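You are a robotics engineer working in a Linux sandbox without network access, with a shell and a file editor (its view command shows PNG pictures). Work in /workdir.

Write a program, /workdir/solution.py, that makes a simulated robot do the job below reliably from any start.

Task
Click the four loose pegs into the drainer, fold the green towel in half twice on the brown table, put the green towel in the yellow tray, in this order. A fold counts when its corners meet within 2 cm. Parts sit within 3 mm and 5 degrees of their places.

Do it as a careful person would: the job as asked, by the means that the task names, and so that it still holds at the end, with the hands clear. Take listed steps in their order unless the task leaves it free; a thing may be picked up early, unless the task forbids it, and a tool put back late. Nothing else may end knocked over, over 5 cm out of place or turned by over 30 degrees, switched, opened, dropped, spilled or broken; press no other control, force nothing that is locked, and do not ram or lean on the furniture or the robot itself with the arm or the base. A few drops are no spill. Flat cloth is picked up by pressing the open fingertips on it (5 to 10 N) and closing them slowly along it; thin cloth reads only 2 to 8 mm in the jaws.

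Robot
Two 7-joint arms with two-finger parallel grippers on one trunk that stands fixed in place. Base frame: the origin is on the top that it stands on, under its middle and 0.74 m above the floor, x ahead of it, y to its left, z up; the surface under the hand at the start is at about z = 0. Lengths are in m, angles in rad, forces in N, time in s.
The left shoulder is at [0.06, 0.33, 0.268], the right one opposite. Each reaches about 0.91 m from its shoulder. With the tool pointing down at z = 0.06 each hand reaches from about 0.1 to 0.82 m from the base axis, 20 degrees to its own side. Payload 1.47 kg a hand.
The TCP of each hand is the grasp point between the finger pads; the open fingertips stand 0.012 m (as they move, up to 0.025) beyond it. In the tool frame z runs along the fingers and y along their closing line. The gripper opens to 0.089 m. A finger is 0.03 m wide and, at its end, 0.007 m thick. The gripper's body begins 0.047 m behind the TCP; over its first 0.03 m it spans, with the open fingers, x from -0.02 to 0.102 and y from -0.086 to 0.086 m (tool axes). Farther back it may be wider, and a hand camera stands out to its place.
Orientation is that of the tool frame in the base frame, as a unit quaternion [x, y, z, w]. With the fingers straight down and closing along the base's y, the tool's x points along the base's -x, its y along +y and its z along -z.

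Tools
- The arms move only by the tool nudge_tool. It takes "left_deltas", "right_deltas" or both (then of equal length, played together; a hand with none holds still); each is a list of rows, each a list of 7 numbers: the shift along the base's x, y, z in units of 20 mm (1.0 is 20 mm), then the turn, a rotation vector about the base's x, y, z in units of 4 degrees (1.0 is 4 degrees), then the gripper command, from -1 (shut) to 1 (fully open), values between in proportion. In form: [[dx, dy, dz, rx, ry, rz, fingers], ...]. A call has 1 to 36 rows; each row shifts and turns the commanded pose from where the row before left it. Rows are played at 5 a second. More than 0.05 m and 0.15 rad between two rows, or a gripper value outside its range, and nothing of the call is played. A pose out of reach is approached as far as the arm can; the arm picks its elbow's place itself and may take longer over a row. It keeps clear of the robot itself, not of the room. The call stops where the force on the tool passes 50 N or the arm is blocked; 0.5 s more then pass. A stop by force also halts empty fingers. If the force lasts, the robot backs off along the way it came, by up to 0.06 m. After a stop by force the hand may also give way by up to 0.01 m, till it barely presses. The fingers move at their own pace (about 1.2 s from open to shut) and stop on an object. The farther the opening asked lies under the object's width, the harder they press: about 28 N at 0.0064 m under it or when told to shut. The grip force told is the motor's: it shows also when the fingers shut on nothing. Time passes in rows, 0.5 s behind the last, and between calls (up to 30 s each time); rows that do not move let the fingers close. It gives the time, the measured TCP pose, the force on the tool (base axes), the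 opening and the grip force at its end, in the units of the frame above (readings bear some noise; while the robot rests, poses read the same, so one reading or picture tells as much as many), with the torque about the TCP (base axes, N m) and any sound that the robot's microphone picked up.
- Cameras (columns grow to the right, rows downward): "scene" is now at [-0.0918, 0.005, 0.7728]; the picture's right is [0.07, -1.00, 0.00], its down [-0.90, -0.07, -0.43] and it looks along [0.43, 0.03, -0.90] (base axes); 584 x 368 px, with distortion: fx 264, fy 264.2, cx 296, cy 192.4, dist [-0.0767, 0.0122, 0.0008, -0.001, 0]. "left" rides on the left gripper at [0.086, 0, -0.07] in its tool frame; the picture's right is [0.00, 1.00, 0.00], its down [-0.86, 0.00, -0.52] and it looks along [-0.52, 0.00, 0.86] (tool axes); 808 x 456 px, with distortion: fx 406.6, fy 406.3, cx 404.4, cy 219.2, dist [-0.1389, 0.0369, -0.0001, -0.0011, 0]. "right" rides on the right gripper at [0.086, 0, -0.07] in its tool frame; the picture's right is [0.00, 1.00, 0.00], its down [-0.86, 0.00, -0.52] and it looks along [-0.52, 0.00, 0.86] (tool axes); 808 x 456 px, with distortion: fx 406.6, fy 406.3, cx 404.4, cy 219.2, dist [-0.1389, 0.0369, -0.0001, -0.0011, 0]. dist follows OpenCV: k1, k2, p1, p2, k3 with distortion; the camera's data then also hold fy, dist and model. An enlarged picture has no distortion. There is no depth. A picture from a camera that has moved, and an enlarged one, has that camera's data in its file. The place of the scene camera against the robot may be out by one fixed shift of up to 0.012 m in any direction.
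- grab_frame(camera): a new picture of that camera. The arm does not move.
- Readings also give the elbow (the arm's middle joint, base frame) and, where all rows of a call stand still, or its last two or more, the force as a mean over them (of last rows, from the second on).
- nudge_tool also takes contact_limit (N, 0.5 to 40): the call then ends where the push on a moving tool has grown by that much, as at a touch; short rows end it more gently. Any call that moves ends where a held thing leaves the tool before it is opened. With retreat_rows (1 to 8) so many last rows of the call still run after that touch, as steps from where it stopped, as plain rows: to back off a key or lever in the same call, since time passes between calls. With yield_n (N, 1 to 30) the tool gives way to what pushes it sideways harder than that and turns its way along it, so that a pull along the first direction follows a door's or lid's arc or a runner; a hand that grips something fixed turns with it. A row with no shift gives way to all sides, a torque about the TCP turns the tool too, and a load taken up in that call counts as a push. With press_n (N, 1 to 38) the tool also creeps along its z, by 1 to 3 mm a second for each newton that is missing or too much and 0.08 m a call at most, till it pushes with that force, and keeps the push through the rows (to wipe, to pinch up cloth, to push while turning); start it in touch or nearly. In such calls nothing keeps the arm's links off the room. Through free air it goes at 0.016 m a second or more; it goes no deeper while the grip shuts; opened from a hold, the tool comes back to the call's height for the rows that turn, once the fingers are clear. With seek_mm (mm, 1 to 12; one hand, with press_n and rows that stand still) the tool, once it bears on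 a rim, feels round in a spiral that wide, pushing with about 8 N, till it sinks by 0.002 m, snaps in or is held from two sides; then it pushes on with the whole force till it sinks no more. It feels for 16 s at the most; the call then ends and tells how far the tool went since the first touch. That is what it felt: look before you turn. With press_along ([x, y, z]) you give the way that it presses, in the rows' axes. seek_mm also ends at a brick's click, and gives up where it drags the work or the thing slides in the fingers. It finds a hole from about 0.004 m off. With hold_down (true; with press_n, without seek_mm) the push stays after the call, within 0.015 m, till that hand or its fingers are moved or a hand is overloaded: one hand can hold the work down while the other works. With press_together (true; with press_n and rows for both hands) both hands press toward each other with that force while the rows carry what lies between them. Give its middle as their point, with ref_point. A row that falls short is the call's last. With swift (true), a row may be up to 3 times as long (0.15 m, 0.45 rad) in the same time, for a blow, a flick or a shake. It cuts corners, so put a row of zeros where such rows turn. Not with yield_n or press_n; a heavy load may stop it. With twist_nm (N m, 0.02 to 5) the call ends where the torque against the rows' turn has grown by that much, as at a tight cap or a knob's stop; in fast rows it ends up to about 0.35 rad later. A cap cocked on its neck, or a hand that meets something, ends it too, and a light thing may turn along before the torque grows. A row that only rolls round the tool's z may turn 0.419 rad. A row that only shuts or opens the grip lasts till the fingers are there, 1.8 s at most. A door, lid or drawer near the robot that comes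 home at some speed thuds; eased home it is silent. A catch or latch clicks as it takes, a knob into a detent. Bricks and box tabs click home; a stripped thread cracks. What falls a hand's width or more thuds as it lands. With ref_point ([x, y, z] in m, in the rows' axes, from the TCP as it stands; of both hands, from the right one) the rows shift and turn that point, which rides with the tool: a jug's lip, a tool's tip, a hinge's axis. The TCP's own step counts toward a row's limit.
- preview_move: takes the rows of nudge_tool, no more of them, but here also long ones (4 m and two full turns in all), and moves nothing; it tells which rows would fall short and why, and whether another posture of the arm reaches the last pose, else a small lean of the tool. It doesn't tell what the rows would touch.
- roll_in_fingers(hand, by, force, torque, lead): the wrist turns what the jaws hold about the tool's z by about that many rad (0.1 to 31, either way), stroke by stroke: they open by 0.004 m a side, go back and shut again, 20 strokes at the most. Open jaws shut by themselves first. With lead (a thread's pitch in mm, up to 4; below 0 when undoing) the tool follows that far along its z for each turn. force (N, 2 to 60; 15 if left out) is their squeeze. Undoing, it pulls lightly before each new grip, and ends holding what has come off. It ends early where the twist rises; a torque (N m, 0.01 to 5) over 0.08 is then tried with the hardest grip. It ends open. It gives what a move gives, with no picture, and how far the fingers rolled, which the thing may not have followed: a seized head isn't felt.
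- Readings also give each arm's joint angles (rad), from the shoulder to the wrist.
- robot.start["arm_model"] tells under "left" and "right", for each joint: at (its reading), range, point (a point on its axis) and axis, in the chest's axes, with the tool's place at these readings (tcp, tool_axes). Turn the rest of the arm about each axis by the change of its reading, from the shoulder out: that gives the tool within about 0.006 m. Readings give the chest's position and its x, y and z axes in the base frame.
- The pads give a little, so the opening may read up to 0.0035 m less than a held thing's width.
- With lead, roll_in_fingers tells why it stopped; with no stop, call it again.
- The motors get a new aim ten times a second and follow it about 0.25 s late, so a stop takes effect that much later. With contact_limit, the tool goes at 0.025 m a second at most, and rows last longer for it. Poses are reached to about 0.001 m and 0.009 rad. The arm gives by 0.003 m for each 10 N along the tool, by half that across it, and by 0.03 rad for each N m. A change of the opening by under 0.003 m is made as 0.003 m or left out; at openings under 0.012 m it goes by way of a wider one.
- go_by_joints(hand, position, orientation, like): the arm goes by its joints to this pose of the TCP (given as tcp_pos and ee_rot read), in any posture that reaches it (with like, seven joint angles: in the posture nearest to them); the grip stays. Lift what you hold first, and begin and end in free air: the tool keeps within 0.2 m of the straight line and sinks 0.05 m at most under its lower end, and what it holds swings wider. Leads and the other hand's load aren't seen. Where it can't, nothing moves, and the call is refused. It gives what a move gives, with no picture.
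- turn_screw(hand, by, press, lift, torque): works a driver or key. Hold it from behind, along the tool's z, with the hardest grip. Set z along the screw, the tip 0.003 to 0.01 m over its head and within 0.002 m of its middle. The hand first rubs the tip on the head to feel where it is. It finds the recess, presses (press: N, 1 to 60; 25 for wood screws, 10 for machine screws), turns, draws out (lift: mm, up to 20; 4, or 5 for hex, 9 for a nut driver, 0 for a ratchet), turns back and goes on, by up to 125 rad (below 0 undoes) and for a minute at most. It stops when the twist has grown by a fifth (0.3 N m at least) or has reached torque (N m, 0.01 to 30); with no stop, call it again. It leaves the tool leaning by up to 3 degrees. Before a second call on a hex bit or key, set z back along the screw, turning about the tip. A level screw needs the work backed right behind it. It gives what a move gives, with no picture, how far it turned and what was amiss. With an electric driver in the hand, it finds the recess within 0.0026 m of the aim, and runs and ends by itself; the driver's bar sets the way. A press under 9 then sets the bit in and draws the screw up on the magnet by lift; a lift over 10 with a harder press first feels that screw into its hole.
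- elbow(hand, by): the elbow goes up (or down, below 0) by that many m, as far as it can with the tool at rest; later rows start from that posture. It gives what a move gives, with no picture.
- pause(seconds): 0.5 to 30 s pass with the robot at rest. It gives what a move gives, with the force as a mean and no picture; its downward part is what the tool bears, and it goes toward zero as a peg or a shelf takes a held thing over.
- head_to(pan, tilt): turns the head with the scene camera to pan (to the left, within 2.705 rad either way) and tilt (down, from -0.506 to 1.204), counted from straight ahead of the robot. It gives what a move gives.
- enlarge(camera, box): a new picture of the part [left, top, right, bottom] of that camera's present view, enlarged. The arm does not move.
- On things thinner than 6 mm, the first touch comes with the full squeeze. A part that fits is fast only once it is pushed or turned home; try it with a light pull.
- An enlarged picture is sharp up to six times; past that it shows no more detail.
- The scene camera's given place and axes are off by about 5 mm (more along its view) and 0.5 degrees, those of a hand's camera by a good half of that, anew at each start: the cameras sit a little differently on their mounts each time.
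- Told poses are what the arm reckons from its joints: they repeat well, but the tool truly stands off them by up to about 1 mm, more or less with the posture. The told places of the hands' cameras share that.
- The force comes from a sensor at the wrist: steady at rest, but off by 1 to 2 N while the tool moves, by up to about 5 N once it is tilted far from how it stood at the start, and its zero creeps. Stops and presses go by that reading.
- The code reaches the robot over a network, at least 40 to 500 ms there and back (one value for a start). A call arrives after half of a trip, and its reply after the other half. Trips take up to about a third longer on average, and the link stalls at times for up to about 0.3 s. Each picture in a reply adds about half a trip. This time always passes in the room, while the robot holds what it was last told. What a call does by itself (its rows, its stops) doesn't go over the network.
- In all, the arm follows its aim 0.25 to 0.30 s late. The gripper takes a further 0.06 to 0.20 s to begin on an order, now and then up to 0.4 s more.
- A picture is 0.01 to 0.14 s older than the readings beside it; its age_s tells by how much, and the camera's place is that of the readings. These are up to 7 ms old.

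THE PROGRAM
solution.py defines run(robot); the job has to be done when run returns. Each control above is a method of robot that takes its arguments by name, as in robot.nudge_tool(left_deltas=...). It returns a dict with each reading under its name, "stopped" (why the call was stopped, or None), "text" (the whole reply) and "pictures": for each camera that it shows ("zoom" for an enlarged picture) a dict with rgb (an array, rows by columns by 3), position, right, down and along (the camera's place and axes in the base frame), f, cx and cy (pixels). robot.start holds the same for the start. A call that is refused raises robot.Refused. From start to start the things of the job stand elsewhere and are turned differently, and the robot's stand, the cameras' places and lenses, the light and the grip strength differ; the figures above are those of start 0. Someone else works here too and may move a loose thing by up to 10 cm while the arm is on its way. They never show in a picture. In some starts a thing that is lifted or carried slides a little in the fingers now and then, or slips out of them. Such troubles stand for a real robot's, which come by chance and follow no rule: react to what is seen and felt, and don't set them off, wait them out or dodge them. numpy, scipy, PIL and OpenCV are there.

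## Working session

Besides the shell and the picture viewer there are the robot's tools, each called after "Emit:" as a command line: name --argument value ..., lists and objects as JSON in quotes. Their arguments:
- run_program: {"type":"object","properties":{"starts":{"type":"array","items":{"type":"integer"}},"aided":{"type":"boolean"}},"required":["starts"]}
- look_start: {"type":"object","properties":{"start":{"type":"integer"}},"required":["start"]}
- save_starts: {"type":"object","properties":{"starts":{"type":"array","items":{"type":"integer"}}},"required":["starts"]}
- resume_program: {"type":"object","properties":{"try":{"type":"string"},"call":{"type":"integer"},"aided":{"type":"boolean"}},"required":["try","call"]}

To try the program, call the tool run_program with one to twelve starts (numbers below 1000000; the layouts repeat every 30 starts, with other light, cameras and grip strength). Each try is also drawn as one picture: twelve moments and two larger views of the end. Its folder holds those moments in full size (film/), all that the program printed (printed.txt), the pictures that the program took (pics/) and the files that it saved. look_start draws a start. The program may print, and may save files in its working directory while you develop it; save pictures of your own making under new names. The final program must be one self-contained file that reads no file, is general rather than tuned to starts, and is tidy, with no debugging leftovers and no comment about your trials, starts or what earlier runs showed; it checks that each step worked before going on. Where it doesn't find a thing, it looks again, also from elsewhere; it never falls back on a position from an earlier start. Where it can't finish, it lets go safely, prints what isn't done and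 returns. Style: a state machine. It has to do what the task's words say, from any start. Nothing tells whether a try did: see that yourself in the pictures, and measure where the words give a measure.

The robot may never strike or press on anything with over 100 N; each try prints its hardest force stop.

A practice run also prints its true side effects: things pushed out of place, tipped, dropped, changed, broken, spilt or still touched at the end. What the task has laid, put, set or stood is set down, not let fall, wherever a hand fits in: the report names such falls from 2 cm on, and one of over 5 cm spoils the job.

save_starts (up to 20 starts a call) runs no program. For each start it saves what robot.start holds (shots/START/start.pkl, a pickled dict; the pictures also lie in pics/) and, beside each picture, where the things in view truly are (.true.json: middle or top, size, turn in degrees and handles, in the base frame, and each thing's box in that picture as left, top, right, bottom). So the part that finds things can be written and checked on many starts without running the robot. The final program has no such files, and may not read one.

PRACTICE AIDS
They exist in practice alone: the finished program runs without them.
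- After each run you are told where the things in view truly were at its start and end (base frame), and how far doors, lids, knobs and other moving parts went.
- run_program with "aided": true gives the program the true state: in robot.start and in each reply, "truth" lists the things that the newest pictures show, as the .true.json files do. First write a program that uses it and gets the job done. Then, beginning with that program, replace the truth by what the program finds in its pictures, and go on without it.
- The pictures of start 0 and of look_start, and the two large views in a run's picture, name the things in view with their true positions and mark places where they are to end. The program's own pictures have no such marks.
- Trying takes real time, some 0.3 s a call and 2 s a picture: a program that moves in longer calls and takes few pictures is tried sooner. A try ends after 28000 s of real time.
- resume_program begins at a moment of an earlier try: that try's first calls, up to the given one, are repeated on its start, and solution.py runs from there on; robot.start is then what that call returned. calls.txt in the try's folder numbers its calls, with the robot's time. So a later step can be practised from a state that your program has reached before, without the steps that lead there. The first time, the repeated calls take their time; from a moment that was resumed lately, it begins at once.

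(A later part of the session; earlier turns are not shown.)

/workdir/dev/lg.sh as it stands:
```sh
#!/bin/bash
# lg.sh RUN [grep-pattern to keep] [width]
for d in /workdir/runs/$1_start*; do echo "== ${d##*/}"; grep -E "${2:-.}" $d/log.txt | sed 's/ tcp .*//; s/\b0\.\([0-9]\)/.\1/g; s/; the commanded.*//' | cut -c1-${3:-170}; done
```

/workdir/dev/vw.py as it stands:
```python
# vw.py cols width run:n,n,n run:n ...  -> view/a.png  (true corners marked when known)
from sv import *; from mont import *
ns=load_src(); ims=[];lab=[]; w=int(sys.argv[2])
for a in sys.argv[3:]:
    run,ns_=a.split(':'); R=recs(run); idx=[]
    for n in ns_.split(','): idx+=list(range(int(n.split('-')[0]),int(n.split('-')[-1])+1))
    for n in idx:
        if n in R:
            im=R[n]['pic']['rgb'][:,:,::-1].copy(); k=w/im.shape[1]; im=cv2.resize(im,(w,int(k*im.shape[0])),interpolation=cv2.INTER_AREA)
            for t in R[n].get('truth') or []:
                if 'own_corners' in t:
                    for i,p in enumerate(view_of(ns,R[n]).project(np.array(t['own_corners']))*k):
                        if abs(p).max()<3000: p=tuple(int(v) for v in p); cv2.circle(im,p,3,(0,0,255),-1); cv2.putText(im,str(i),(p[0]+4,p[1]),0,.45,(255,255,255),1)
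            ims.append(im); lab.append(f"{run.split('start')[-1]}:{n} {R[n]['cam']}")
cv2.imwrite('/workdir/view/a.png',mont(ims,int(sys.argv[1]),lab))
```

Emit:
run_program --starts '[13,20,4,22,7,10]' --aided true

```text
start 13: the program ran to its end; ended at 243 s after 125 calls; force stops 0; side effects: none; picture: runs/026_start13/film.png
truly, at the start (base frame, m): drainer peg middle [0.007, 0.182, 0.061], turned -99.0 degrees; drainer peg middle [0.057, 0.174, 0.061], turned -99.0 degrees; drainer peg middle [-0.001, 0.132, 0.061], turned -99.0 degrees; drainer peg middle [0.048, 0.124, 0.061], turned -99.0 degrees; green towel middle [0.22, -0.077, 0.025], its own corners [[0.113, -0.133, 0.001], [0.209, -0.131, 0.001], [0.339, -0.073, 0.001], [0.244, -0.117, 0.02]], 19% lying open; brown table top [0.285, -0.08, 0.0], turned 90.0 degrees; yellow tray top [0.273, -0.448, 0.004], turned 80.0 degrees; glassware drainer middle [0.225, 0.205, 0.064], turned -90.0 degrees; yellow tray middle [0.273, -0.448, 0.011], turned -100.0 degrees
truly, at the end (base frame, m): drainer peg middle [0.007, 0.182, 0.061], turned -99.0 degrees; drainer peg middle [0.057, 0.174, 0.061], turned -99.0 degrees; drainer peg middle [-0.001, 0.132, 0.061], turned -99.0 degrees; drainer peg middle [0.048, 0.124, 0.061], turned -99.0 degrees; green towel middle [0.307, -0.396, 0.013], its own corners [[0.18, -0.495, 0.013], [0.191, -0.481, 0.022], [0.429, -0.299, 0.002], [0.413, -0.316, 0.001]], 37% lying open; brown table top [0.285, -0.08, 0.0], turned 90.0 degrees; yellow tray top [0.274, -0.446, 0.004], turned 80.0 degrees; yellow tray middle [0.274, -0.446, 0.011], turned -100.0 degrees; glassware drainer middle [0.225, 0.205, 0.064], turned -90.0 degrees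; peg block middle [0.028, 0.153, 0.01], turned -99.0 degrees

start 20: the program ran to its end; ended at 336 s after 168 calls; force stops 0; side effects: none; picture: runs/026_start20/film.png
truly, at the start (base frame, m): drainer peg middle [0.034, 0.163, 0.061], turned -79.0 degrees; drainer peg middle [0.083, 0.172, 0.061], turned -79.0 degrees; drainer peg middle [0.043, 0.113, 0.061], turned -79.0 degrees; drainer peg middle [0.092, 0.123, 0.061], turned -79.0 degrees; green towel middle [0.223, 0.011, 0.02], its own corners [[0.119, -0.006, 0.001], [0.211, -0.045, 0.001], [0.344, -0.012, 0.001], [0.256, -0.032, 0.036]], 20% lying open; brown table top [0.285, -0.08, 0.0], turned 90.0 degrees; yellow tray top [0.301, -0.403, 0.004], turned 105.0 degrees; glassware drainer middle [0.225, 0.205, 0.064], turned -90.0 degrees; yellow tray middle [0.301, -0.403, 0.011], turned -75.0 degrees; peg block middle [0.063, 0.143, 0.01], turned -79.0 degrees
truly, at the end (base frame, m): drainer peg middle [0.034, 0.163, 0.061], turned -79.0 degrees; drainer peg middle [0.083, 0.172, 0.061], turned -79.0 degrees; drainer peg middle [0.043, 0.113, 0.061], turned -79.0 degrees; drainer peg middle [0.092, 0.123, 0.061], turned -79.0 degrees; green towel middle [0.269, -0.085, 0.01], its own corners [[0.258, -0.261, 0.001], [0.268, -0.247, 0.017], [0.288, 0.101, 0.025], [0.34, 0.034, 0.001]], 42% lying open; brown table top [0.285, -0.08, 0.0], turned 90.0 degrees; yellow tray top [0.315, -0.447, 0.004], turned 105.0 degrees; yellow tray middle [0.315, -0.447, 0.011], turned -75.0 degrees; glassware drainer middle [0.225, 0.205, 0.064], turned -90.0 degrees; peg block middle [0.063, 0.143, 0.01], turned -79.0 degrees

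start 4: the program ran to its end; ended at 310 s after 143 calls; force stops 0; side effects: none; picture: runs/026_start4/film.png
truly, at the start (base frame, m): drainer peg middle [0.025, 0.147, 0.061], turned -104.0 degrees; drainer peg middle [0.073, 0.134, 0.061], turned -104.0 degrees; drainer peg middle [0.013, 0.098, 0.061], turned -104.0 degrees; drainer peg middle [0.061, 0.086, 0.061], turned -104.0 degrees; green towel middle [0.142, -0.173, 0.021], its own corners [[0.047, -0.173, 0.001], [0.126, -0.221, 0.001], [0.262, -0.211, 0.001], [0.193, -0.211, 0.024]], 20% lying open; brown table top [0.285, -0.18, 0.0], turned 90.0 degrees; yellow tray top [0.294, -0.476, 0.004], turned 116.0 degrees; glassware drainer middle [0.225, 0.105, 0.064], turned -90.0 degrees; yellow tray middle [0.294, -0.476, 0.011], turned -64.0 degrees
truly, at the end (base frame, m): drainer peg middle [0.025, 0.147, 0.061], turned -104.0 degrees; drainer peg middle [0.073, 0.134, 0.061], turned -104.0 degrees; drainer peg middle [0.013, 0.098, 0.061], turned -104.0 degrees; drainer peg middle [0.061, 0.086, 0.061], turned -104.0 degrees; green towel middle [0.372, -0.295, 0.005], its own corners [[0.425, -0.369, 0.001], [0.42, -0.349, 0.002], [0.438, -0.394, 0.003], [0.428, -0.391, 0.003]], 28% lying open; brown table top [0.285, -0.18, 0.0], turned 90.0 degrees; yellow tray top [0.294, -0.565, 0.004], turned 116.0 degrees; yellow tray middle [0.294, -0.565, 0.011], turned -64.0 degrees; glassware drainer middle [0.225, 0.105, 0.064], turned -90.0 degrees; peg block middle [0.043, 0.116, 0.01], turned -104.0 degrees

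start 22: the program ran to its end; ended at 384 s after 191 calls; force stops 0; side effects: none; picture: runs/026_start22/film.png
truly, at the start (base frame, m): drainer peg middle [0.021, 0.176, 0.061], turned -109.0 degrees; drainer peg middle [0.068, 0.16, 0.061], turned -109.0 degrees; drainer peg middle [0.004, 0.129, 0.061], turned -109.0 degrees; drainer peg middle [0.051, 0.113, 0.061], turned -109.0 degrees; green towel middle [0.251, -0.082, 0.021], its own corners [[0.157, -0.08, 0.001], [0.245, -0.133, 0.001], [0.377, -0.077, 0.001], [0.288, -0.132, 0.003]], 20% lying open; brown table top [0.285, -0.08, 0.0], turned 90.0 degrees; yellow tray top [0.291, -0.394, 0.004], turned 115.0 degrees; glassware drainer middle [0.225, 0.205, 0.064], turned -90.0 degrees
truly, at the end (base frame, m): drainer peg middle [0.021, 0.176, 0.061], turned -109.0 degrees; drainer peg middle [0.068, 0.16, 0.061], turned -109.0 degrees; drainer peg middle [0.004, 0.129, 0.061], turned -109.0 degrees; drainer peg middle [0.051, 0.113, 0.061], turned -109.0 degrees; green towel middle [0.257, -0.095, 0.007], its own corners [[0.267, -0.216, 0.003], [0.265, -0.145, 0.003], [0.236, 0.127, 0.02], [0.379, -0.051, 0.017]], 47% lying open; brown table top [0.285, -0.08, 0.0], turned 90.0 degrees; yellow tray top [0.307, -0.452, 0.004], turned 115.0 degrees; yellow tray middle [0.307, -0.452, 0.011], turned -65.0 degrees; glassware drainer middle [0.225, 0.205, 0.064], turned -90.0 degrees; peg block middle [0.036, 0.145, 0.01], turned -109.0 degrees

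start 7: the program ran to its end; ended at 268 s after 174 calls; force stops 0; side effects: none; picture: runs/026_start7/film.png
truly, at the start (base frame, m): drainer peg middle [0.425, -0.392, 0.061], turned 59.0 degrees; drainer peg middle [0.382, -0.366, 0.061], turned 59.0 degrees; drainer peg middle [0.451, -0.349, 0.061], turned 59.0 degrees; drainer peg middle [0.408, -0.323, 0.061], turned 59.0 degrees; green towel middle [0.245, -0.173, 0.022], its own corners [[0.352, -0.132, 0.001], [0.265, -0.118, 0.001], [0.126, -0.191, 0.001], [0.234, -0.13, 0.033]], 18% lying open; brown table top [0.165, -0.17, 0.0], turned -90.0 degrees; yellow tray top [0.278, 0.05, 0.004], turned -82.0 degrees; peg block middle [0.417, -0.357, 0.01], turned 59.0 degrees; yellow tray middle [0.278, 0.05, 0.011], turned 98.0 degrees; glassware drainer middle [0.225, -0.455, 0.064], turned 90.0 degrees
truly, at the end (base frame, m): drainer peg middle [0.281, -0.426, 0.073], turned 51.0 degrees; drainer peg middle [0.281, -0.484, 0.073], turned 31.0 degrees; drainer peg middle [0.225, -0.484, 0.073], turned 19.0 degrees; drainer peg middle [0.225, -0.426, 0.073], turned 27.0 degrees; green towel middle [0.263, -0.004, 0.009], its own corners [[0.318, -0.191, 0.005], [0.297, -0.141, 0.001], [0.25, 0.163, 0.006], [0.324, 0.141, 0.016]], 39% lying open; brown table top [0.165, -0.17, 0.0], turned -90.0 degrees; yellow tray top [0.34, 0.35, 0.004], turned -83.0 degrees; peg block middle [0.417, -0.358, 0.01], turned 59.0 degrees; yellow tray middle [0.34, 0.35, 0.011], turned 97.0 degrees; glassware drainer middle [0.225, -0.455, 0.064], turned 90.0 degrees

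start 10: the program ran to its end; ended at 399 s after 244 calls; force stops 0; side effects: tea towel is still touched; picture: runs/026_start10/film.png
truly, at the start (base frame, m): drainer peg middle [0.381, 0.004, 0.061], turned 78.0 degrees; drainer peg middle [0.332, 0.014, 0.061], turned 78.0 degrees; drainer peg middle [0.391, 0.053, 0.061], turned 78.0 degrees; drainer peg middle [0.342, 0.063, 0.061], turned 78.0 degrees; green towel middle [0.169, 0.126, 0.025], its own corners [[0.271, 0.174, 0.001], [0.172, 0.179, 0.001], [0.052, 0.09, 0.001], [0.154, 0.174, 0.008]], 18% lying open; brown table top [0.115, 0.18, 0.0], turned -90.0 degrees; yellow tray middle [0.212, 0.544, 0.011], turned 111.0 degrees; peg block middle [0.362, 0.034, 0.01], turned 78.0 degrees
truly, at the end (base frame, m): drainer peg middle [0.231, -0.134, 0.073], turned 67.0 degrees; drainer peg middle [0.175, -0.076, 0.073], turned 82.0 degrees; drainer peg middle [0.231, -0.076, 0.073], turned 51.0 degrees; drainer peg middle [0.175, -0.134, 0.073], turned 45.0 degrees; green towel middle [0.332, 0.339, 0.021], its own corners [[0.442, 0.15, 0.005], [0.287, 0.196, 0.002], [0.305, 0.524, 0.031], [0.394, 0.461, 0.103]], 63% lying open; brown table top [0.115, 0.18, 0.0], turned -90.0 degrees; yellow tray top [0.213, 0.663, 0.004], turned -69.0 degrees; peg block middle [0.362, 0.034, 0.01], turned 78.0 degrees; yellow tray middle [0.213, 0.663, 0.011], turned 111.0 degrees; glassware drainer middle [0.175, -0.105, 0.064], turned 90.0 degrees
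```

```bash
cd /workdir; dev/lg.sh 026 'SETB|stop|pinched|stretch|corner (l|r)|lifted|slipp|posture|Error|File|state (take_e|fold|carry|tidy|lay)' 150
```

```text
== 026_start10
c115 t143 v25 posture left (-.047 .003 -.843 1.95 -.002 1.187 -.892)
c119 t151 v27 corner left ([.0485,.106] -.2427 .3178) true#2 16mm z0.001
c124 t158 v27 pinched left (.0262 .05 0 .0071 1.5 .4) [.0675,.1004,.0332] w .0024
c125 t161 v27 lifted 0 .002 21.6
c131 t174 v29 corner right ([.3081,.2385] 2.027 .1205) true#0 2mm z0.001
c135 t182 v29 pinched right (.0244 .0116 17.7 .0112 16.4 2.4) [.2993,.2567,.0273] w .0112
c143 t202 v31 corner right ([.2886,.2545] .6402 .3399) true#0 47mm z0.004
c148 t212 v31 pinched right (.0251 .0027 9.4 .0065 1.3 2.6) [.3048,.2657,.0274] w .0027
c150 t218 v31 stretch .3554 (.002 .0027)
c150 t218 v31 state lay_flat 357
c154 t230 v31 posture left (.096 .005 -.988 1.946 .009 1.187 -.897)
c155 t232 v31 state take_edge 387
c156 t232 v32 SETBACK a far corner of the towel does not lie free
c158 t233 v33 posture left (.096 .003 -.986 1.946 0 1.194 -.892)
c162 t240 v35 corner left ([.2105,.117] 1.344 .2517) true#0 0mm z0.001
c167 t249 v35 pinched left (.0258 .0056 0 .006 .4 .3) [.2152,.1361,.0316] w .002
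c168 t253 v35 lifted 0 .002 28
c178 t272 v37 state lay_out 482
c182 t285 v37 posture left (.387 .005 -1.278 1.946 0 1.194 -.887)
c186 t290 v39 corner left None 
c187 t292 v39 posture left (.41 .007 -1.307 1.946 .017 1.19 -.902)
c190 t298 v40 corner left ([.376,.1815] 1.007 .1093) true#2 3mm z0.009
c195 t307 v40 pinched left (.0242 .006 1 .0056 .3 .2) [.3871,.1986,.0296] w .002
c196 t311 v40 lifted 0 .002 27.7
c202 t321 v42 corner right ([.3011,.2175] 1.532 .3283) true#0 2mm z0.001
c207 t331 v42 pinched right (.0247 .0053 1.8 .0053 .4 2.4) [.3022,.2379,.0269] w .0024
c209 t337 v42 stretch .4204 (.002 .0024)
c209 t337 v42 state take_ear 635
c215 t347 v44 corner right ([.3781,.242] 2.821 .2387) true#1 3mm z0.001
c220 t356 v44 pinched right (.024 .0071 0 .0071 0 1.9) [.3591,.2482,.0264] w .0024
c222 t360 v44 stretch .3175 (.002 .0024)
c222 t360 v44 state lay_flat 700
c226 t372 v44 posture left (.241 .007 -1.134 1.944 .005 1.194 -.895)
c227 t374 v44 state take_edge 721
c230 t377 v46 corner left ([.4161,.4685] -2.696 .569) true#3 5mm z0.001
c235 t386 v46 pinched left (.0238 .0071 0 .0071 0 .2) [.3985,.4599,.0291] w .0024
c237 t390 v47 corner right ([.4021,.117] 2.256 .2407) true#0 3mm z0.006
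c241 t397 v47 pinched right (.0243 .0044 6.1 .0044 5.8 .3) [.389,.1328,.0266] w .0044
c241 t397 v47 SETBACK a far corner of the towel could not be pinched
c243 t399 v48 stopped stopped in row 6 (right hand): the held thing left the tool
c243 t399 v48 SETBACK stopped in row 6 (right hand): the held thing left the tool
== 026_start13
c24 t42 v9 corner right ([.335,-.05] -2.448 .418) true#2 23mm z0.001
c29 t51 v9 pinched right (.0281 .0064 3.9 .0048 .3 .2) [.3195,-.0631,.032] w .0024
c30 t55 v9 lifted 0 .0024 28
c36 t68 v11 corner left ([.397,-.01] -1.625 .495) true#0 0mm z0.001
c41 t79 v11 pinched left (.0254 .0048 6.4 .0073 .1 2) [.3956,-.031,.0287] w .002
c43 t85 v11 stretch .4069 (.002 .0024)
c43 t85 v11 state take_ear 155
c49 t96 v13 corner left ([.4325,-.0065] -2.529 1.095) true#1 20mm z0.014
c54 t107 v13 pinched left (.0236 .0064 .1 .0073 .3 -.1) [.4154,-.017,.0266] w .0029
c56 t111 v13 stretch .3267 (.0029 .0024)
c56 t111 v13 state lay_flat 216
c60 t121 v13 posture right (.209 -.595 -.506 2.414 -.291 1.276 -.131)
c61 t122 v13 state take_edge 242
c64 t126 v15 corner left ([.4025,.1165] -2.253 .3831) true#0 3mm z0.008
c69 t135 v15 pinched left (.0238 .0048 2.3 .0044 .1 -.1) [.3895,.1016,.0273] w .002
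c71 t138 v16 corner right ([.3945,-.241] 2.309 .3196) true#3 2mm z0.001
c76 t147 v16 pinched right (.0238 .0059 2.6 .0059 2.5 .3) [.3808,-.2254,.0285] w .0029
c76 t147 v16 state fold_once 298
c85 t164 v20 state fold_twice 348
c93 t179 v23 pinched right (.0241) [.3625,.0731,.0263] w .0048
c100 t194 v25 state carry 411
c106 t206 v27 pinched right (.0244) [.3459,-.2821,.0266] w .0044
c114 t227 v30 state tidy_up 489
== 026_start20
c24 t43 v9 corner right ([.343,.0305] -2.563 .5297) true#2 43mm z0.001
c28 t51 v9 pinched right (.0264 .0115 15.8 .0109 13.7 .7) [.3259,.0189,.0316] w .0109
c29 t52 v9 lifted .007 .0104 12.9
c30 t54 v9 lifted .007 .0104 12.5
c31 t55 v9 lifted .007 .0104 13.1
c32 t57 v9 lifted .007 .0104 12.6
c32 t57 v9 state lay_out 86
c36 t70 v9 posture right (.225 -.606 -.518 2.421 -.3 1.274 -.126)
c40 t75 v11 corner right ([.3505,-.28] .7177 .08332) true#2 1mm z0.001
c45 t84 v11 pinched right (.0313 .0056 5.2 .0039 1.3 1) [.3661,-.2679,.0308] w .002
c46 t88 v11 lifted 0 .002 26.3
c52 t102 v13 corner left ([.3655,-.0135] -2.254 .5342) true#1 5mm z0.008
c57 t113 v13 pinched left (.0347 .0059 1.5 .0056 .2 .7) [.3532,-.0286,.0283] w .0017
c59 t118 v13 stretch .3842 (.0017 .002)
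c59 t118 v13 state take_ear 230
c65 t129 v15 corner left ([.434,.026] -2.879 .6127) true#0 0mm z0.001
c70 t139 v15 pinched left (.024 .0053 3.9 .0045 .5 .1) [.4152,.0206,.0284] w .002
c72 t143 v15 stretch .3527 (.002 .002)
c72 t143 v15 state lay_flat 318
c76 t154 v15 state take_edge 344
c77 t154 v16 SETBACK a far corner of the towel does not lie free
c82 t160 v19 corner right ([.3445,.022] -3.083 .4029) true#1 53mm z0.001
c86 t169 v19 pinched right (.0255 .0115 17.4 .0112 17 .5) [.3245,.0203,.0302] w .0112
c89 t174 v19 lifted 0 .0028 25.7
c90 t175 v19 lifted 0 .0028 26.3
c91 t177 v19 lifted 0 .0028 25.9
c92 t179 v19 lifted 0 .0028 26
c98 t190 v21 corner left ([.4085,-.0885] -1.883 .3196) true#3 10mm z0.017
c103 t200 v21 pinched left (.024 .0059 1.1 .0056 .4 1.2) [.4023,-.1072,.0268] w .002
c105 t206 v21 stretch .37 (.002 .0028)
c105 t206 v21 state take_ear 463
c111 t217 v23 corner right ([.397,-.1675] 2.825 .8776) true#0 4mm z0.010
c116 t227 v23 pinched right (.024 .0039 1.1 .0076 .3 0) [.3791,-.1619,.0285] w .0017
c118 t232 v23 stretch .3561 (.002 .002)
c118 t232 v23 state lay_flat 546
c122 t243 v23 state take_edge 576
c125 t246 v25 corner left ([.4045,.156] -2.098 .3984) true#2 2mm z0.002
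c130 t256 v25 pinched left (.0239 .0048 2.8 .0039 .2 .4) [.3944,.1389,.0281] w .002
c132 t260 v26 corner right ([.4925,-.1905] 2.357 .4295) true#1 1mm z0.001
c136 t268 v26 pinched right (.0241 .0059 3.8 .0056 3.1 .2) [.4767,-.1742,.0277] w .0056
c136 t268 v26 SETBACK a far corner of the towel could not be pinched
c143 t280 v29 corner right ([.365,-.2725] 2.243 .1535) true#0 29mm z0.001
c148 t291 v29 pinched right (.0253 .0064 1.9 .0059 .9 .7) [.3526,-.2567,.03] w .0036
c149 t295 v29 lifted 0 .0036 26.2
c155 t308 v31 corner left ([.3575,-.0595] -.7972 .3701) true#2 77mm z0.005
c160 t318 v31 pinched left (.0241 .0045 2.3 .0039 1.5 1.2) [.3716,-.0737,.0275] w .0028
c162 t324 v31 stretch .3186 (.0028 .0036)
c162 t324 v31 state lay_flat 772
c166 t335 v31 state take_edge 798
c167 t335 v32 SETBACK a far corner of the towel does not lie free
== 026_start22
c24 t39 v9 corner right ([.3755,-.079] -2.993 .09001) true#2 2mm z0.001
c29 t53 v9 pinched right (.0272 .0071 0 .0071 .1 .7) [.3562,-.0817,.0309] w 0
c32 t56 v10 corner right ([.3855,-.08] 3.067 .3825) true#2 1mm z0.001
c36 t64 v10 pinched right (.0267 .0101 10.5 .0061 17.6 2.7) [.3659,-.0777,.032] w .0061
c37 t66 v10 lifted .007 .0053 9.9
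c39 t69 v10 lifted .0035 .0048 4.2
c40 t70 v10 lifted .0035 .0048 3.3
c41 t72 v10 lifted .0035 .0048 4
c41 t72 v10 state lay_out 128
c48 t86 v12 corner right ([.3655,-.3095] 1.73 .4838) true#2 26mm z0.001
c51 t93 v13 corner right ([.35,.1] -1.439 .3121) true#0 0mm z0.001
c55 t100 v13 pinched right (.0244 .0092 9.6 .0071 5.5 2.4) [.3525,.0804,.0294] w .0071
c58 t105 v13 lifted 0 .0023 23.6
c59 t106 v13 lifted 0 .0023 23.8
c60 t107 v13 lifted 0 .0023 23.9
c61 t109 v13 lifted 0 .0023 23.4
c67 t121 v15 corner left ([.354,.039] -1.562 .3039) true#2 12mm z0.001
c71 t130 v15 pinched left (.025 .0124 13.4 .0115 11.6 .3) [.3533,.0189,.0303] w .0115
c79 t151 v17 corner left ([.3435,.03] -1.44 .4103) true#2 15mm z0.002
c83 t163 v17 pinched left (.0254 .0128 14.8 .0097 7.2 2.8) [.3469,.0106,.031] w .0097
c85 t168 v17 state lay_out 331
c92 t186 v19 corner right ([.3245,.131] -1.766 .06533) true#2 9mm z0.003
c96 t194 v19 pinched right (.0244 .0105 12.7 .0084 7.8 2.1) [.321,.1112,.0296] w .0084
c98 t196 v19 lifted .0035 .0032 11.2
c99 t198 v19 lifted .0035 .0032 11.1
c100 t199 v19 lifted .0035 .0032 11.6
c101 t201 v19 lifted .0035 .0032 11.3
c101 t201 v19 state lay_out 397
c108 t217 v21 corner right ([.4195,.078] -1.711 .0766) true#1 33mm z0.014
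c113 t228 v21 pinched right (.0248 .0071 .2 .0076 .3 .6) [.4167,.0578,.03] w .0032
c114 t231 v21 lifted 0 .0032 24.1
c120 t243 v23 corner left ([.4955,-.0755] -2.988 .3775) true#2 33mm z0.015
c125 t252 v23 pinched left (.024 .0053 .9 .0048 .1 -.1) [.4764,-.0782,.0269] w .0023
c127 t256 v23 stretch .3328 (.0023 .0036)
c127 t256 v23 state lay_flat 549
c131 t267 v23 state take_edge 587
c132 t267 v24 SETBACK a far corner of the towel does not lie free
c137 t271 v27 corner right ([.2855,-.2585] 2.731 1.436) true#0 52mm z0.023
c142 t287 v27 pinched right (.0257 .0048 5.7 .0061 1.1 .9) [.2672,-.2511,.0305] w .0036
c143 t291 v27 lifted 0 .0036 9.2
c149 t304 v29 corner left ([.4525,-.07] -1.632 .1267) true#2 3mm z0.010
c154 t314 v29 pinched left (.0237 .0076 .3 .0067 .3 .7) [.4515,-.0899,.0267] w .0023
c156 t318 v29 stretch .3334 (.0023 .0036)
c156 t318 v29 state lay_flat 713
c160 t329 v29 state take_edge 738
c161 t329 v30 SETBACK a far corner of the towel does not lie free
c166 t333 v33 corner right ([.2815,-.273] 1.824 .3043) true#0 70mm z0.019
c171 t342 v33 pinched right (.0244 .0076 2 .0071 1 .4) [.2776,-.2533,.0304] w .0027
c172 t346 v33 lifted 0 .0027 20.2
c178 t358 v35 corner left ([.3265,-.0425] -1.077 .466) true#2 7mm z0.020
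c183 t368 v35 pinched left (.0239 .0063 .2 .0067 .7 .9) [.3363,-.0606,.0264] w .0021
c185 t372 v35 stretch .3587 (.0023 .0027)
c185 t372 v35 state lay_flat 834
c189 t384 v35 state take_edge 861
c190 t384 v36 SETBACK a far corner of the towel does not lie free
== 026_start4
c24 t47 v9 corner right ([.2605,-.2105] 2.336 .3568) true#2 2mm z0.001
c29 t58 v9 pinched right (.0266 .0072 1.5 .0067 0 .4) [.2473,-.1963,.0324] w .0019
c30 t62 v9 lifted 0 .0019 23.4
c36 t76 v11 corner left ([.264,-.1535] -.4428 .6704) true#1 100mm z0.008
c41 t87 v11 pinched left (.0242 .0072 3.8 .0064 1.8 .6) [.2823,-.1625,.0278] w .004
c49 t109 v13 corner left ([.409,-.1335] -2.768 .1866) true#0 15mm z0.001
c54 t120 v13 pinched left (.0237 .0072 1.4 .0067 .6 .4) [.3905,-.1409,.0277] w .0024
c56 t125 v13 stretch .3437 (.0024 .0019)
c56 t125 v13 state lay_flat 225
c60 t137 v13 state take_edge 255
c61 t137 v14 SETBACK a far corner of the towel does not lie free
c66 t145 v17 corner right ([.413,-.052] -2.759 .08752) true#1 3mm z0.009
c71 t155 v17 pinched right (.0237 .0067 3.1 .0056 .5 .2) [.3947,-.0594,.0278] w .0029
c72 t159 v17 lifted 0 .0029 27.6
c78 t172 v19 corner left ([.341,-.085] -1.937 .114) true#3 2mm z0.002
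c83 t184 v19 pinched left (.0239 .0064 1.7 .0061 .8 .4) [.3341,-.1032,.0265] w .0029
c85 t189 v19 stretch .4075 (.0029 .0029)
c85 t189 v19 state take_ear 369
c91 t201 v21 corner right ([.4445,-.25] 2.733 .2712) true#0 4mm z0.013
c96 t212 v21 pinched right (.0236 .0067 2 .0061 .6 .3) [.4265,-.2417,.0279] w .0019
c98 t216 v21 stretch .3188 (.0029 .0019)
c98 t216 v21 state lay_flat 434
c102 t227 v21 posture right (-.003 -.398 -.569 2.276 -.223 1.213 -.456)
c103 t229 v21 state take_edge 460
c106 t233 v23 corner left ([.4085,.019] -2.248 .2061) true#2 2mm z0.001
c111 t244 v23 pinched left (.024 .0061 1.4 .0056 .5 .1) [.3962,.0039,.0273] w .0019
c113 t246 v24 corner right ([.44,-.3235] 2.523 .8392) true#1 2mm z0.001
c118 t257 v24 pinched right (.0237 .0067 2.3 .0061 .5 .3) [.4237,-.3124,.0287] w .0024
c118 t257 v24 state fold_once 515
c127 t277 v28 state fold_twice 574
c135 t293 v31 pinched right (.0239) [.3773,-.0228,.0258] w .0064
c141 t309 v33 state carry 640
c142 t309 v34 SETBACK the folded towel cannot be reached
== 026_start7
c118 t156 v27 corner left ([.325,-.0975] -1.99 1.46) true#0 44mm z0.001
c122 t164 v27 pinched left (.0274 .0072 11.5 .0055 6 2.4) [.317,-.1167,.032] w .0055
c124 t167 v27 stopped stopped in row 1 (left hand): the held thing left the tool
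c124 t167 v27 SETBACK stopped in row 1 (left hand): the held thing left the tool
c128 t171 v28 lifted 0 0 22.6
c128 t171 v28 SETBACK the towel slipped out
c134 t181 v31 corner left ([.372,-.133] 2.112 .8657) true#0 1mm z0.003
c138 t194 v31 pinched left (.0249 .0072 10.4 .0049 3.9 .6) [.3611,-.1153,.03] w .0049
c139 t195 v31 lifted .007 .0043 2.7
c140 t197 v31 lifted .007 .0043 3
c141 t198 v31 lifted .007 .0043 3.2
c142 t200 v31 lifted .007 .0043 2.6
c142 t200 v31 state lay_out 271
c149 t217 v33 corner left ([.325,-.1745] 1.965 .9585) true#2 15mm z0.001
c154 t226 v33 pinched left (.0254 .0055 4.1 .0049 2.3 .1) [.3179,-.1556,.0296] w .0029
c155 t230 v33 lifted 0 .0029 28.2
c161 t243 v35 corner right ([.443,-.028] 1.881 1.966) true#0 8mm z0.014
c166 t253 v35 pinched right (.0251 .0049 2.6 .0041 1.2 .7) [.4364,-.0096,.0289] w .002
c168 t257 v35 stretch .3459 (.0029 .002)
c168 t257 v35 state lay_flat 411
c172 t268 v35 state take_edge 438
c173 t268 v36 SETBACK a far corner of the towel does not lie free
```

```bash
cd /workdir; for s in 13 4; do sed -n '/state fold_once/,$p' runs/026_start$s/log.txt | grep -v "state" | sed 's/\b0\.\([0-9]\)/.\1/g' | cut -c1-220; done; cd dev; python vw.py 4 480 026_start13:17-30 026_start4:27-34
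```

```text
c80 t155 v18   TRUTH [[.353,.08,.092],[.414,.075,.013],[.4,-.274,.011],[.356,-.237,.087]] open .49 top .104 tcp ([.3493,.0823,.1097] [.3496,-.2423,.1097])
c80 t155 v18 tips {left:[.424,.074] right:[.399,-.277]}
c83 t159 v20   TRUTH [[.407,.06,.016],[.414,.074,.014],[.408,-.279,.009],[.386,-.259,.009]] open .49 top .02 tcp ([.4076,.0592,.0335] [.3843,-.2605,.0336])
c86 t164 v21   TRUTH [[.425,.079,.017],[.42,.081,.012],[.41,-.28,.002],[.4,-.271,.003]] open .5 top .02 tcp ([.3592,.3004,.2599] [.3598,-.4605,.26])
c86 t164 v21 strip ([.3606,-.0892] 1.514 [.3855,.1393]) .04999
c88 t167 v22 end [.343,-.2824] -.1148 width .1452
c90 t170 v23 end [.364,.0921] .04668 width .1347
c93 t179 v23 pinched right (.0241) [.3625,.0731,.0263] w .0048
c96 t184 v24   TRUTH [[.414,-.078,.171],[.392,-.072,.156],[.409,-.257,.003],[.399,-.248,.003]] open .28 top .171 tcp ([.3603,.2996,.2601] [.3517,-.0938,.1632])
c98 t189 v25   TRUTH [[.41,-.248,.031],[.389,-.241,.026],[.405,-.254,.001],[.401,-.249,.003]] open .24 top .035 tcp ([.3603,.2996,.2601] [.3407,-.2592,.0358])
c101 t194 v26   TRUTH [[.408,-.316,.006],[.391,-.301,.003],[.405,-.255,.001],[.402,-.25,.003]] open .29 top .023 tcp ([.3603,.2995,.2601] [.36,-.461,.2598])
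c101 t194 v26 folded ([.3494,-.1986] 1.485 [.2184,.1534]) .03038
c103 t197 v27 end [.3394,-.3081] .06967 width .1495
c106 t206 v27 pinched right (.0244) [.3459,-.2821,.0266] w .0044
c108 t210 v28   TRUTH [[.417,-.206,.245],[.407,-.202,.241],[.405,-.255,.003],[.401,-.25,.004]] open .18 top .249 tcp ([.3603,.2996,.2601] [.3545,-.1934,.2572])
c111 t221 v29   TRUTH [[.21,-.49,.031],[.249,-.468,.031],[.438,-.286,.001],[.417,-.314,.001]] open .34 top .046 tcp ([.3603,.2996,.2601] [.2328,-.4326,.0418])
c114 t227 v30   TRUTH [[.206,-.495,.013],[.217,-.481,.023],[.438,-.286,.001],[.417,-.314,.001]] open .36 top .046 tcp ([.3603,.2996,.2601] [.3606,-.4599,.2591])
c119 t235 v31 rim [.2835,-.5416] 6.114 .0029 [.9,.4,.4]
c120 t236 v31 slid [1.,.4,.8]
c124 t241 v32 tray now [.001,.001] 2.962
c122 t266 v26   TRUTH [[.42,-.374,.008],[.358,-.328,.09],[.353,-.027,.091],[.432,-.021,.012]] open .52 top .105 tcp ([.3491,-.0239,.1088] [.3489,-.3369,.1098])
c122 t266 v26 tips {left:[.435,-.017] right:[.42,-.377]}
c125 t270 v28   TRUTH [[.427,-.378,.009],[.41,-.348,.011],[.418,-.039,.014],[.43,-.022,.012]] open .49 top .024 tcp ([.4175,-.0392,.0332] [.4055,-.3527,.0337])
c128 t277 v29   TRUTH [[.427,-.378,.007],[.422,-.359,.006],[.442,-.016,.011],[.435,-.019,.012]] open .5 top .019 tcp ([.3596,.2202,.2604] [.36,-.56,.2607])
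c128 t277 v29 strip ([.3936,-.208] 1.529 [.3903,.1376]) .05041
c130 t280 v30 end [.3667,-.3837] .07029 width .1562
c132 t284 v31 end [.3749,-.0016] -.0557 width .146
c135 t293 v31 pinched right (.0239) [.3773,-.0228,.0258] w .0064
c137 t298 v32   TRUTH [[.426,-.369,.006],[.421,-.35,.006],[.436,-.19,.147],[.425,-.188,.154]] open .29 top .156 tcp ([.3599,.2198,.2606] [.3706,-.1927,.1625])
c139 t303 v33   TRUTH [[.425,-.369,.001],[.421,-.35,.002],[.435,-.358,.026],[.418,-.349,.034]] open .24 top .035 tcp ([.3599,.2199,.2606] [.3698,-.3591,.0367])
c142 t309 v34   TRUTH [[.425,-.369,.001],[.42,-.349,.002],[.438,-.394,.003],[.428,-.391,.003]] open .28 top .019 tcp ([.3599,.2198,.2606] [.3592,-.5604,.26])
c142 t309 v34 folded ([.3902,-.3135] 1.571 [.207,.1455]) .02832
c142 t309 v34 SETBACK the folded towel cannot be reached
c143 t309 v35   TRUTH [[.425,-.369,.001],[.42,-.349,.002],[.438,-.394,.003],[.428,-.391,.003]] open .28 top .019 tcp ([.3599,.2198,.2606] [.3592,-.5604,.26])
```

View /workdir/view/a.png

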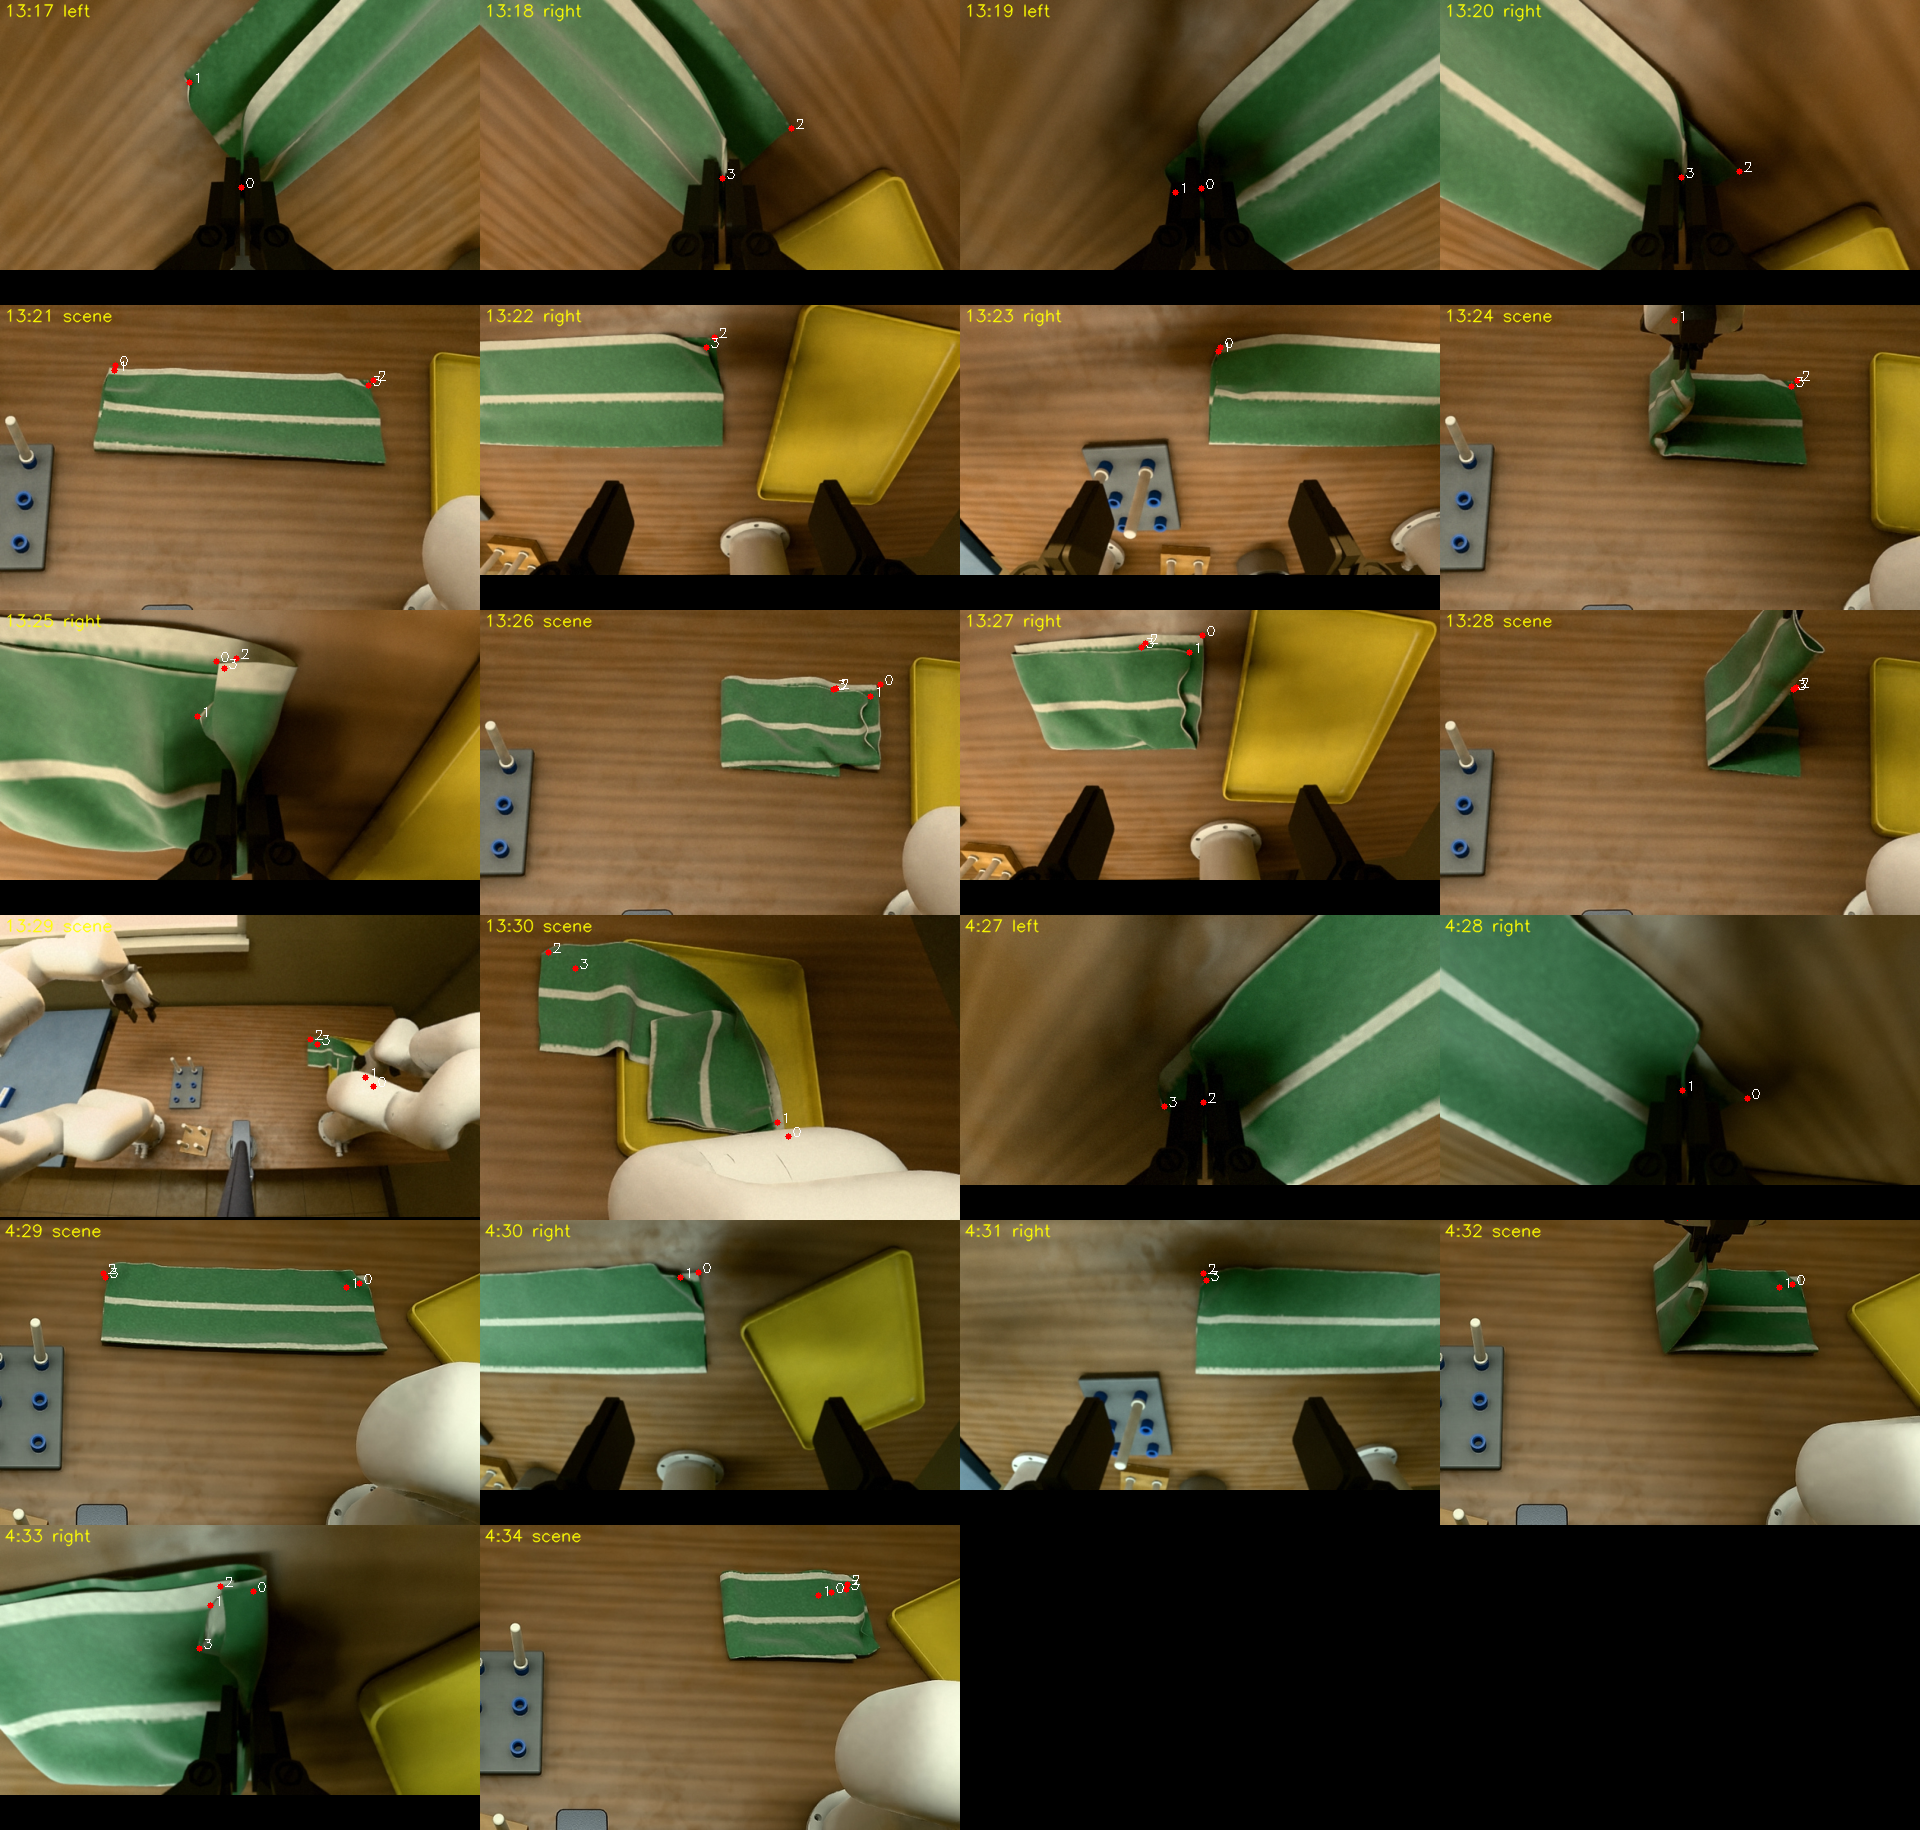

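```bash
cd /workdir/dev; python vw.py 4 480 026_start10:28,29,30,31,32,45,46,47 026_start20:12,13,14,15,16,24,26 026_start22:9,10,14,15,24 026_start4:10,12,14 026_start7:36
```

```text
(no output)
```

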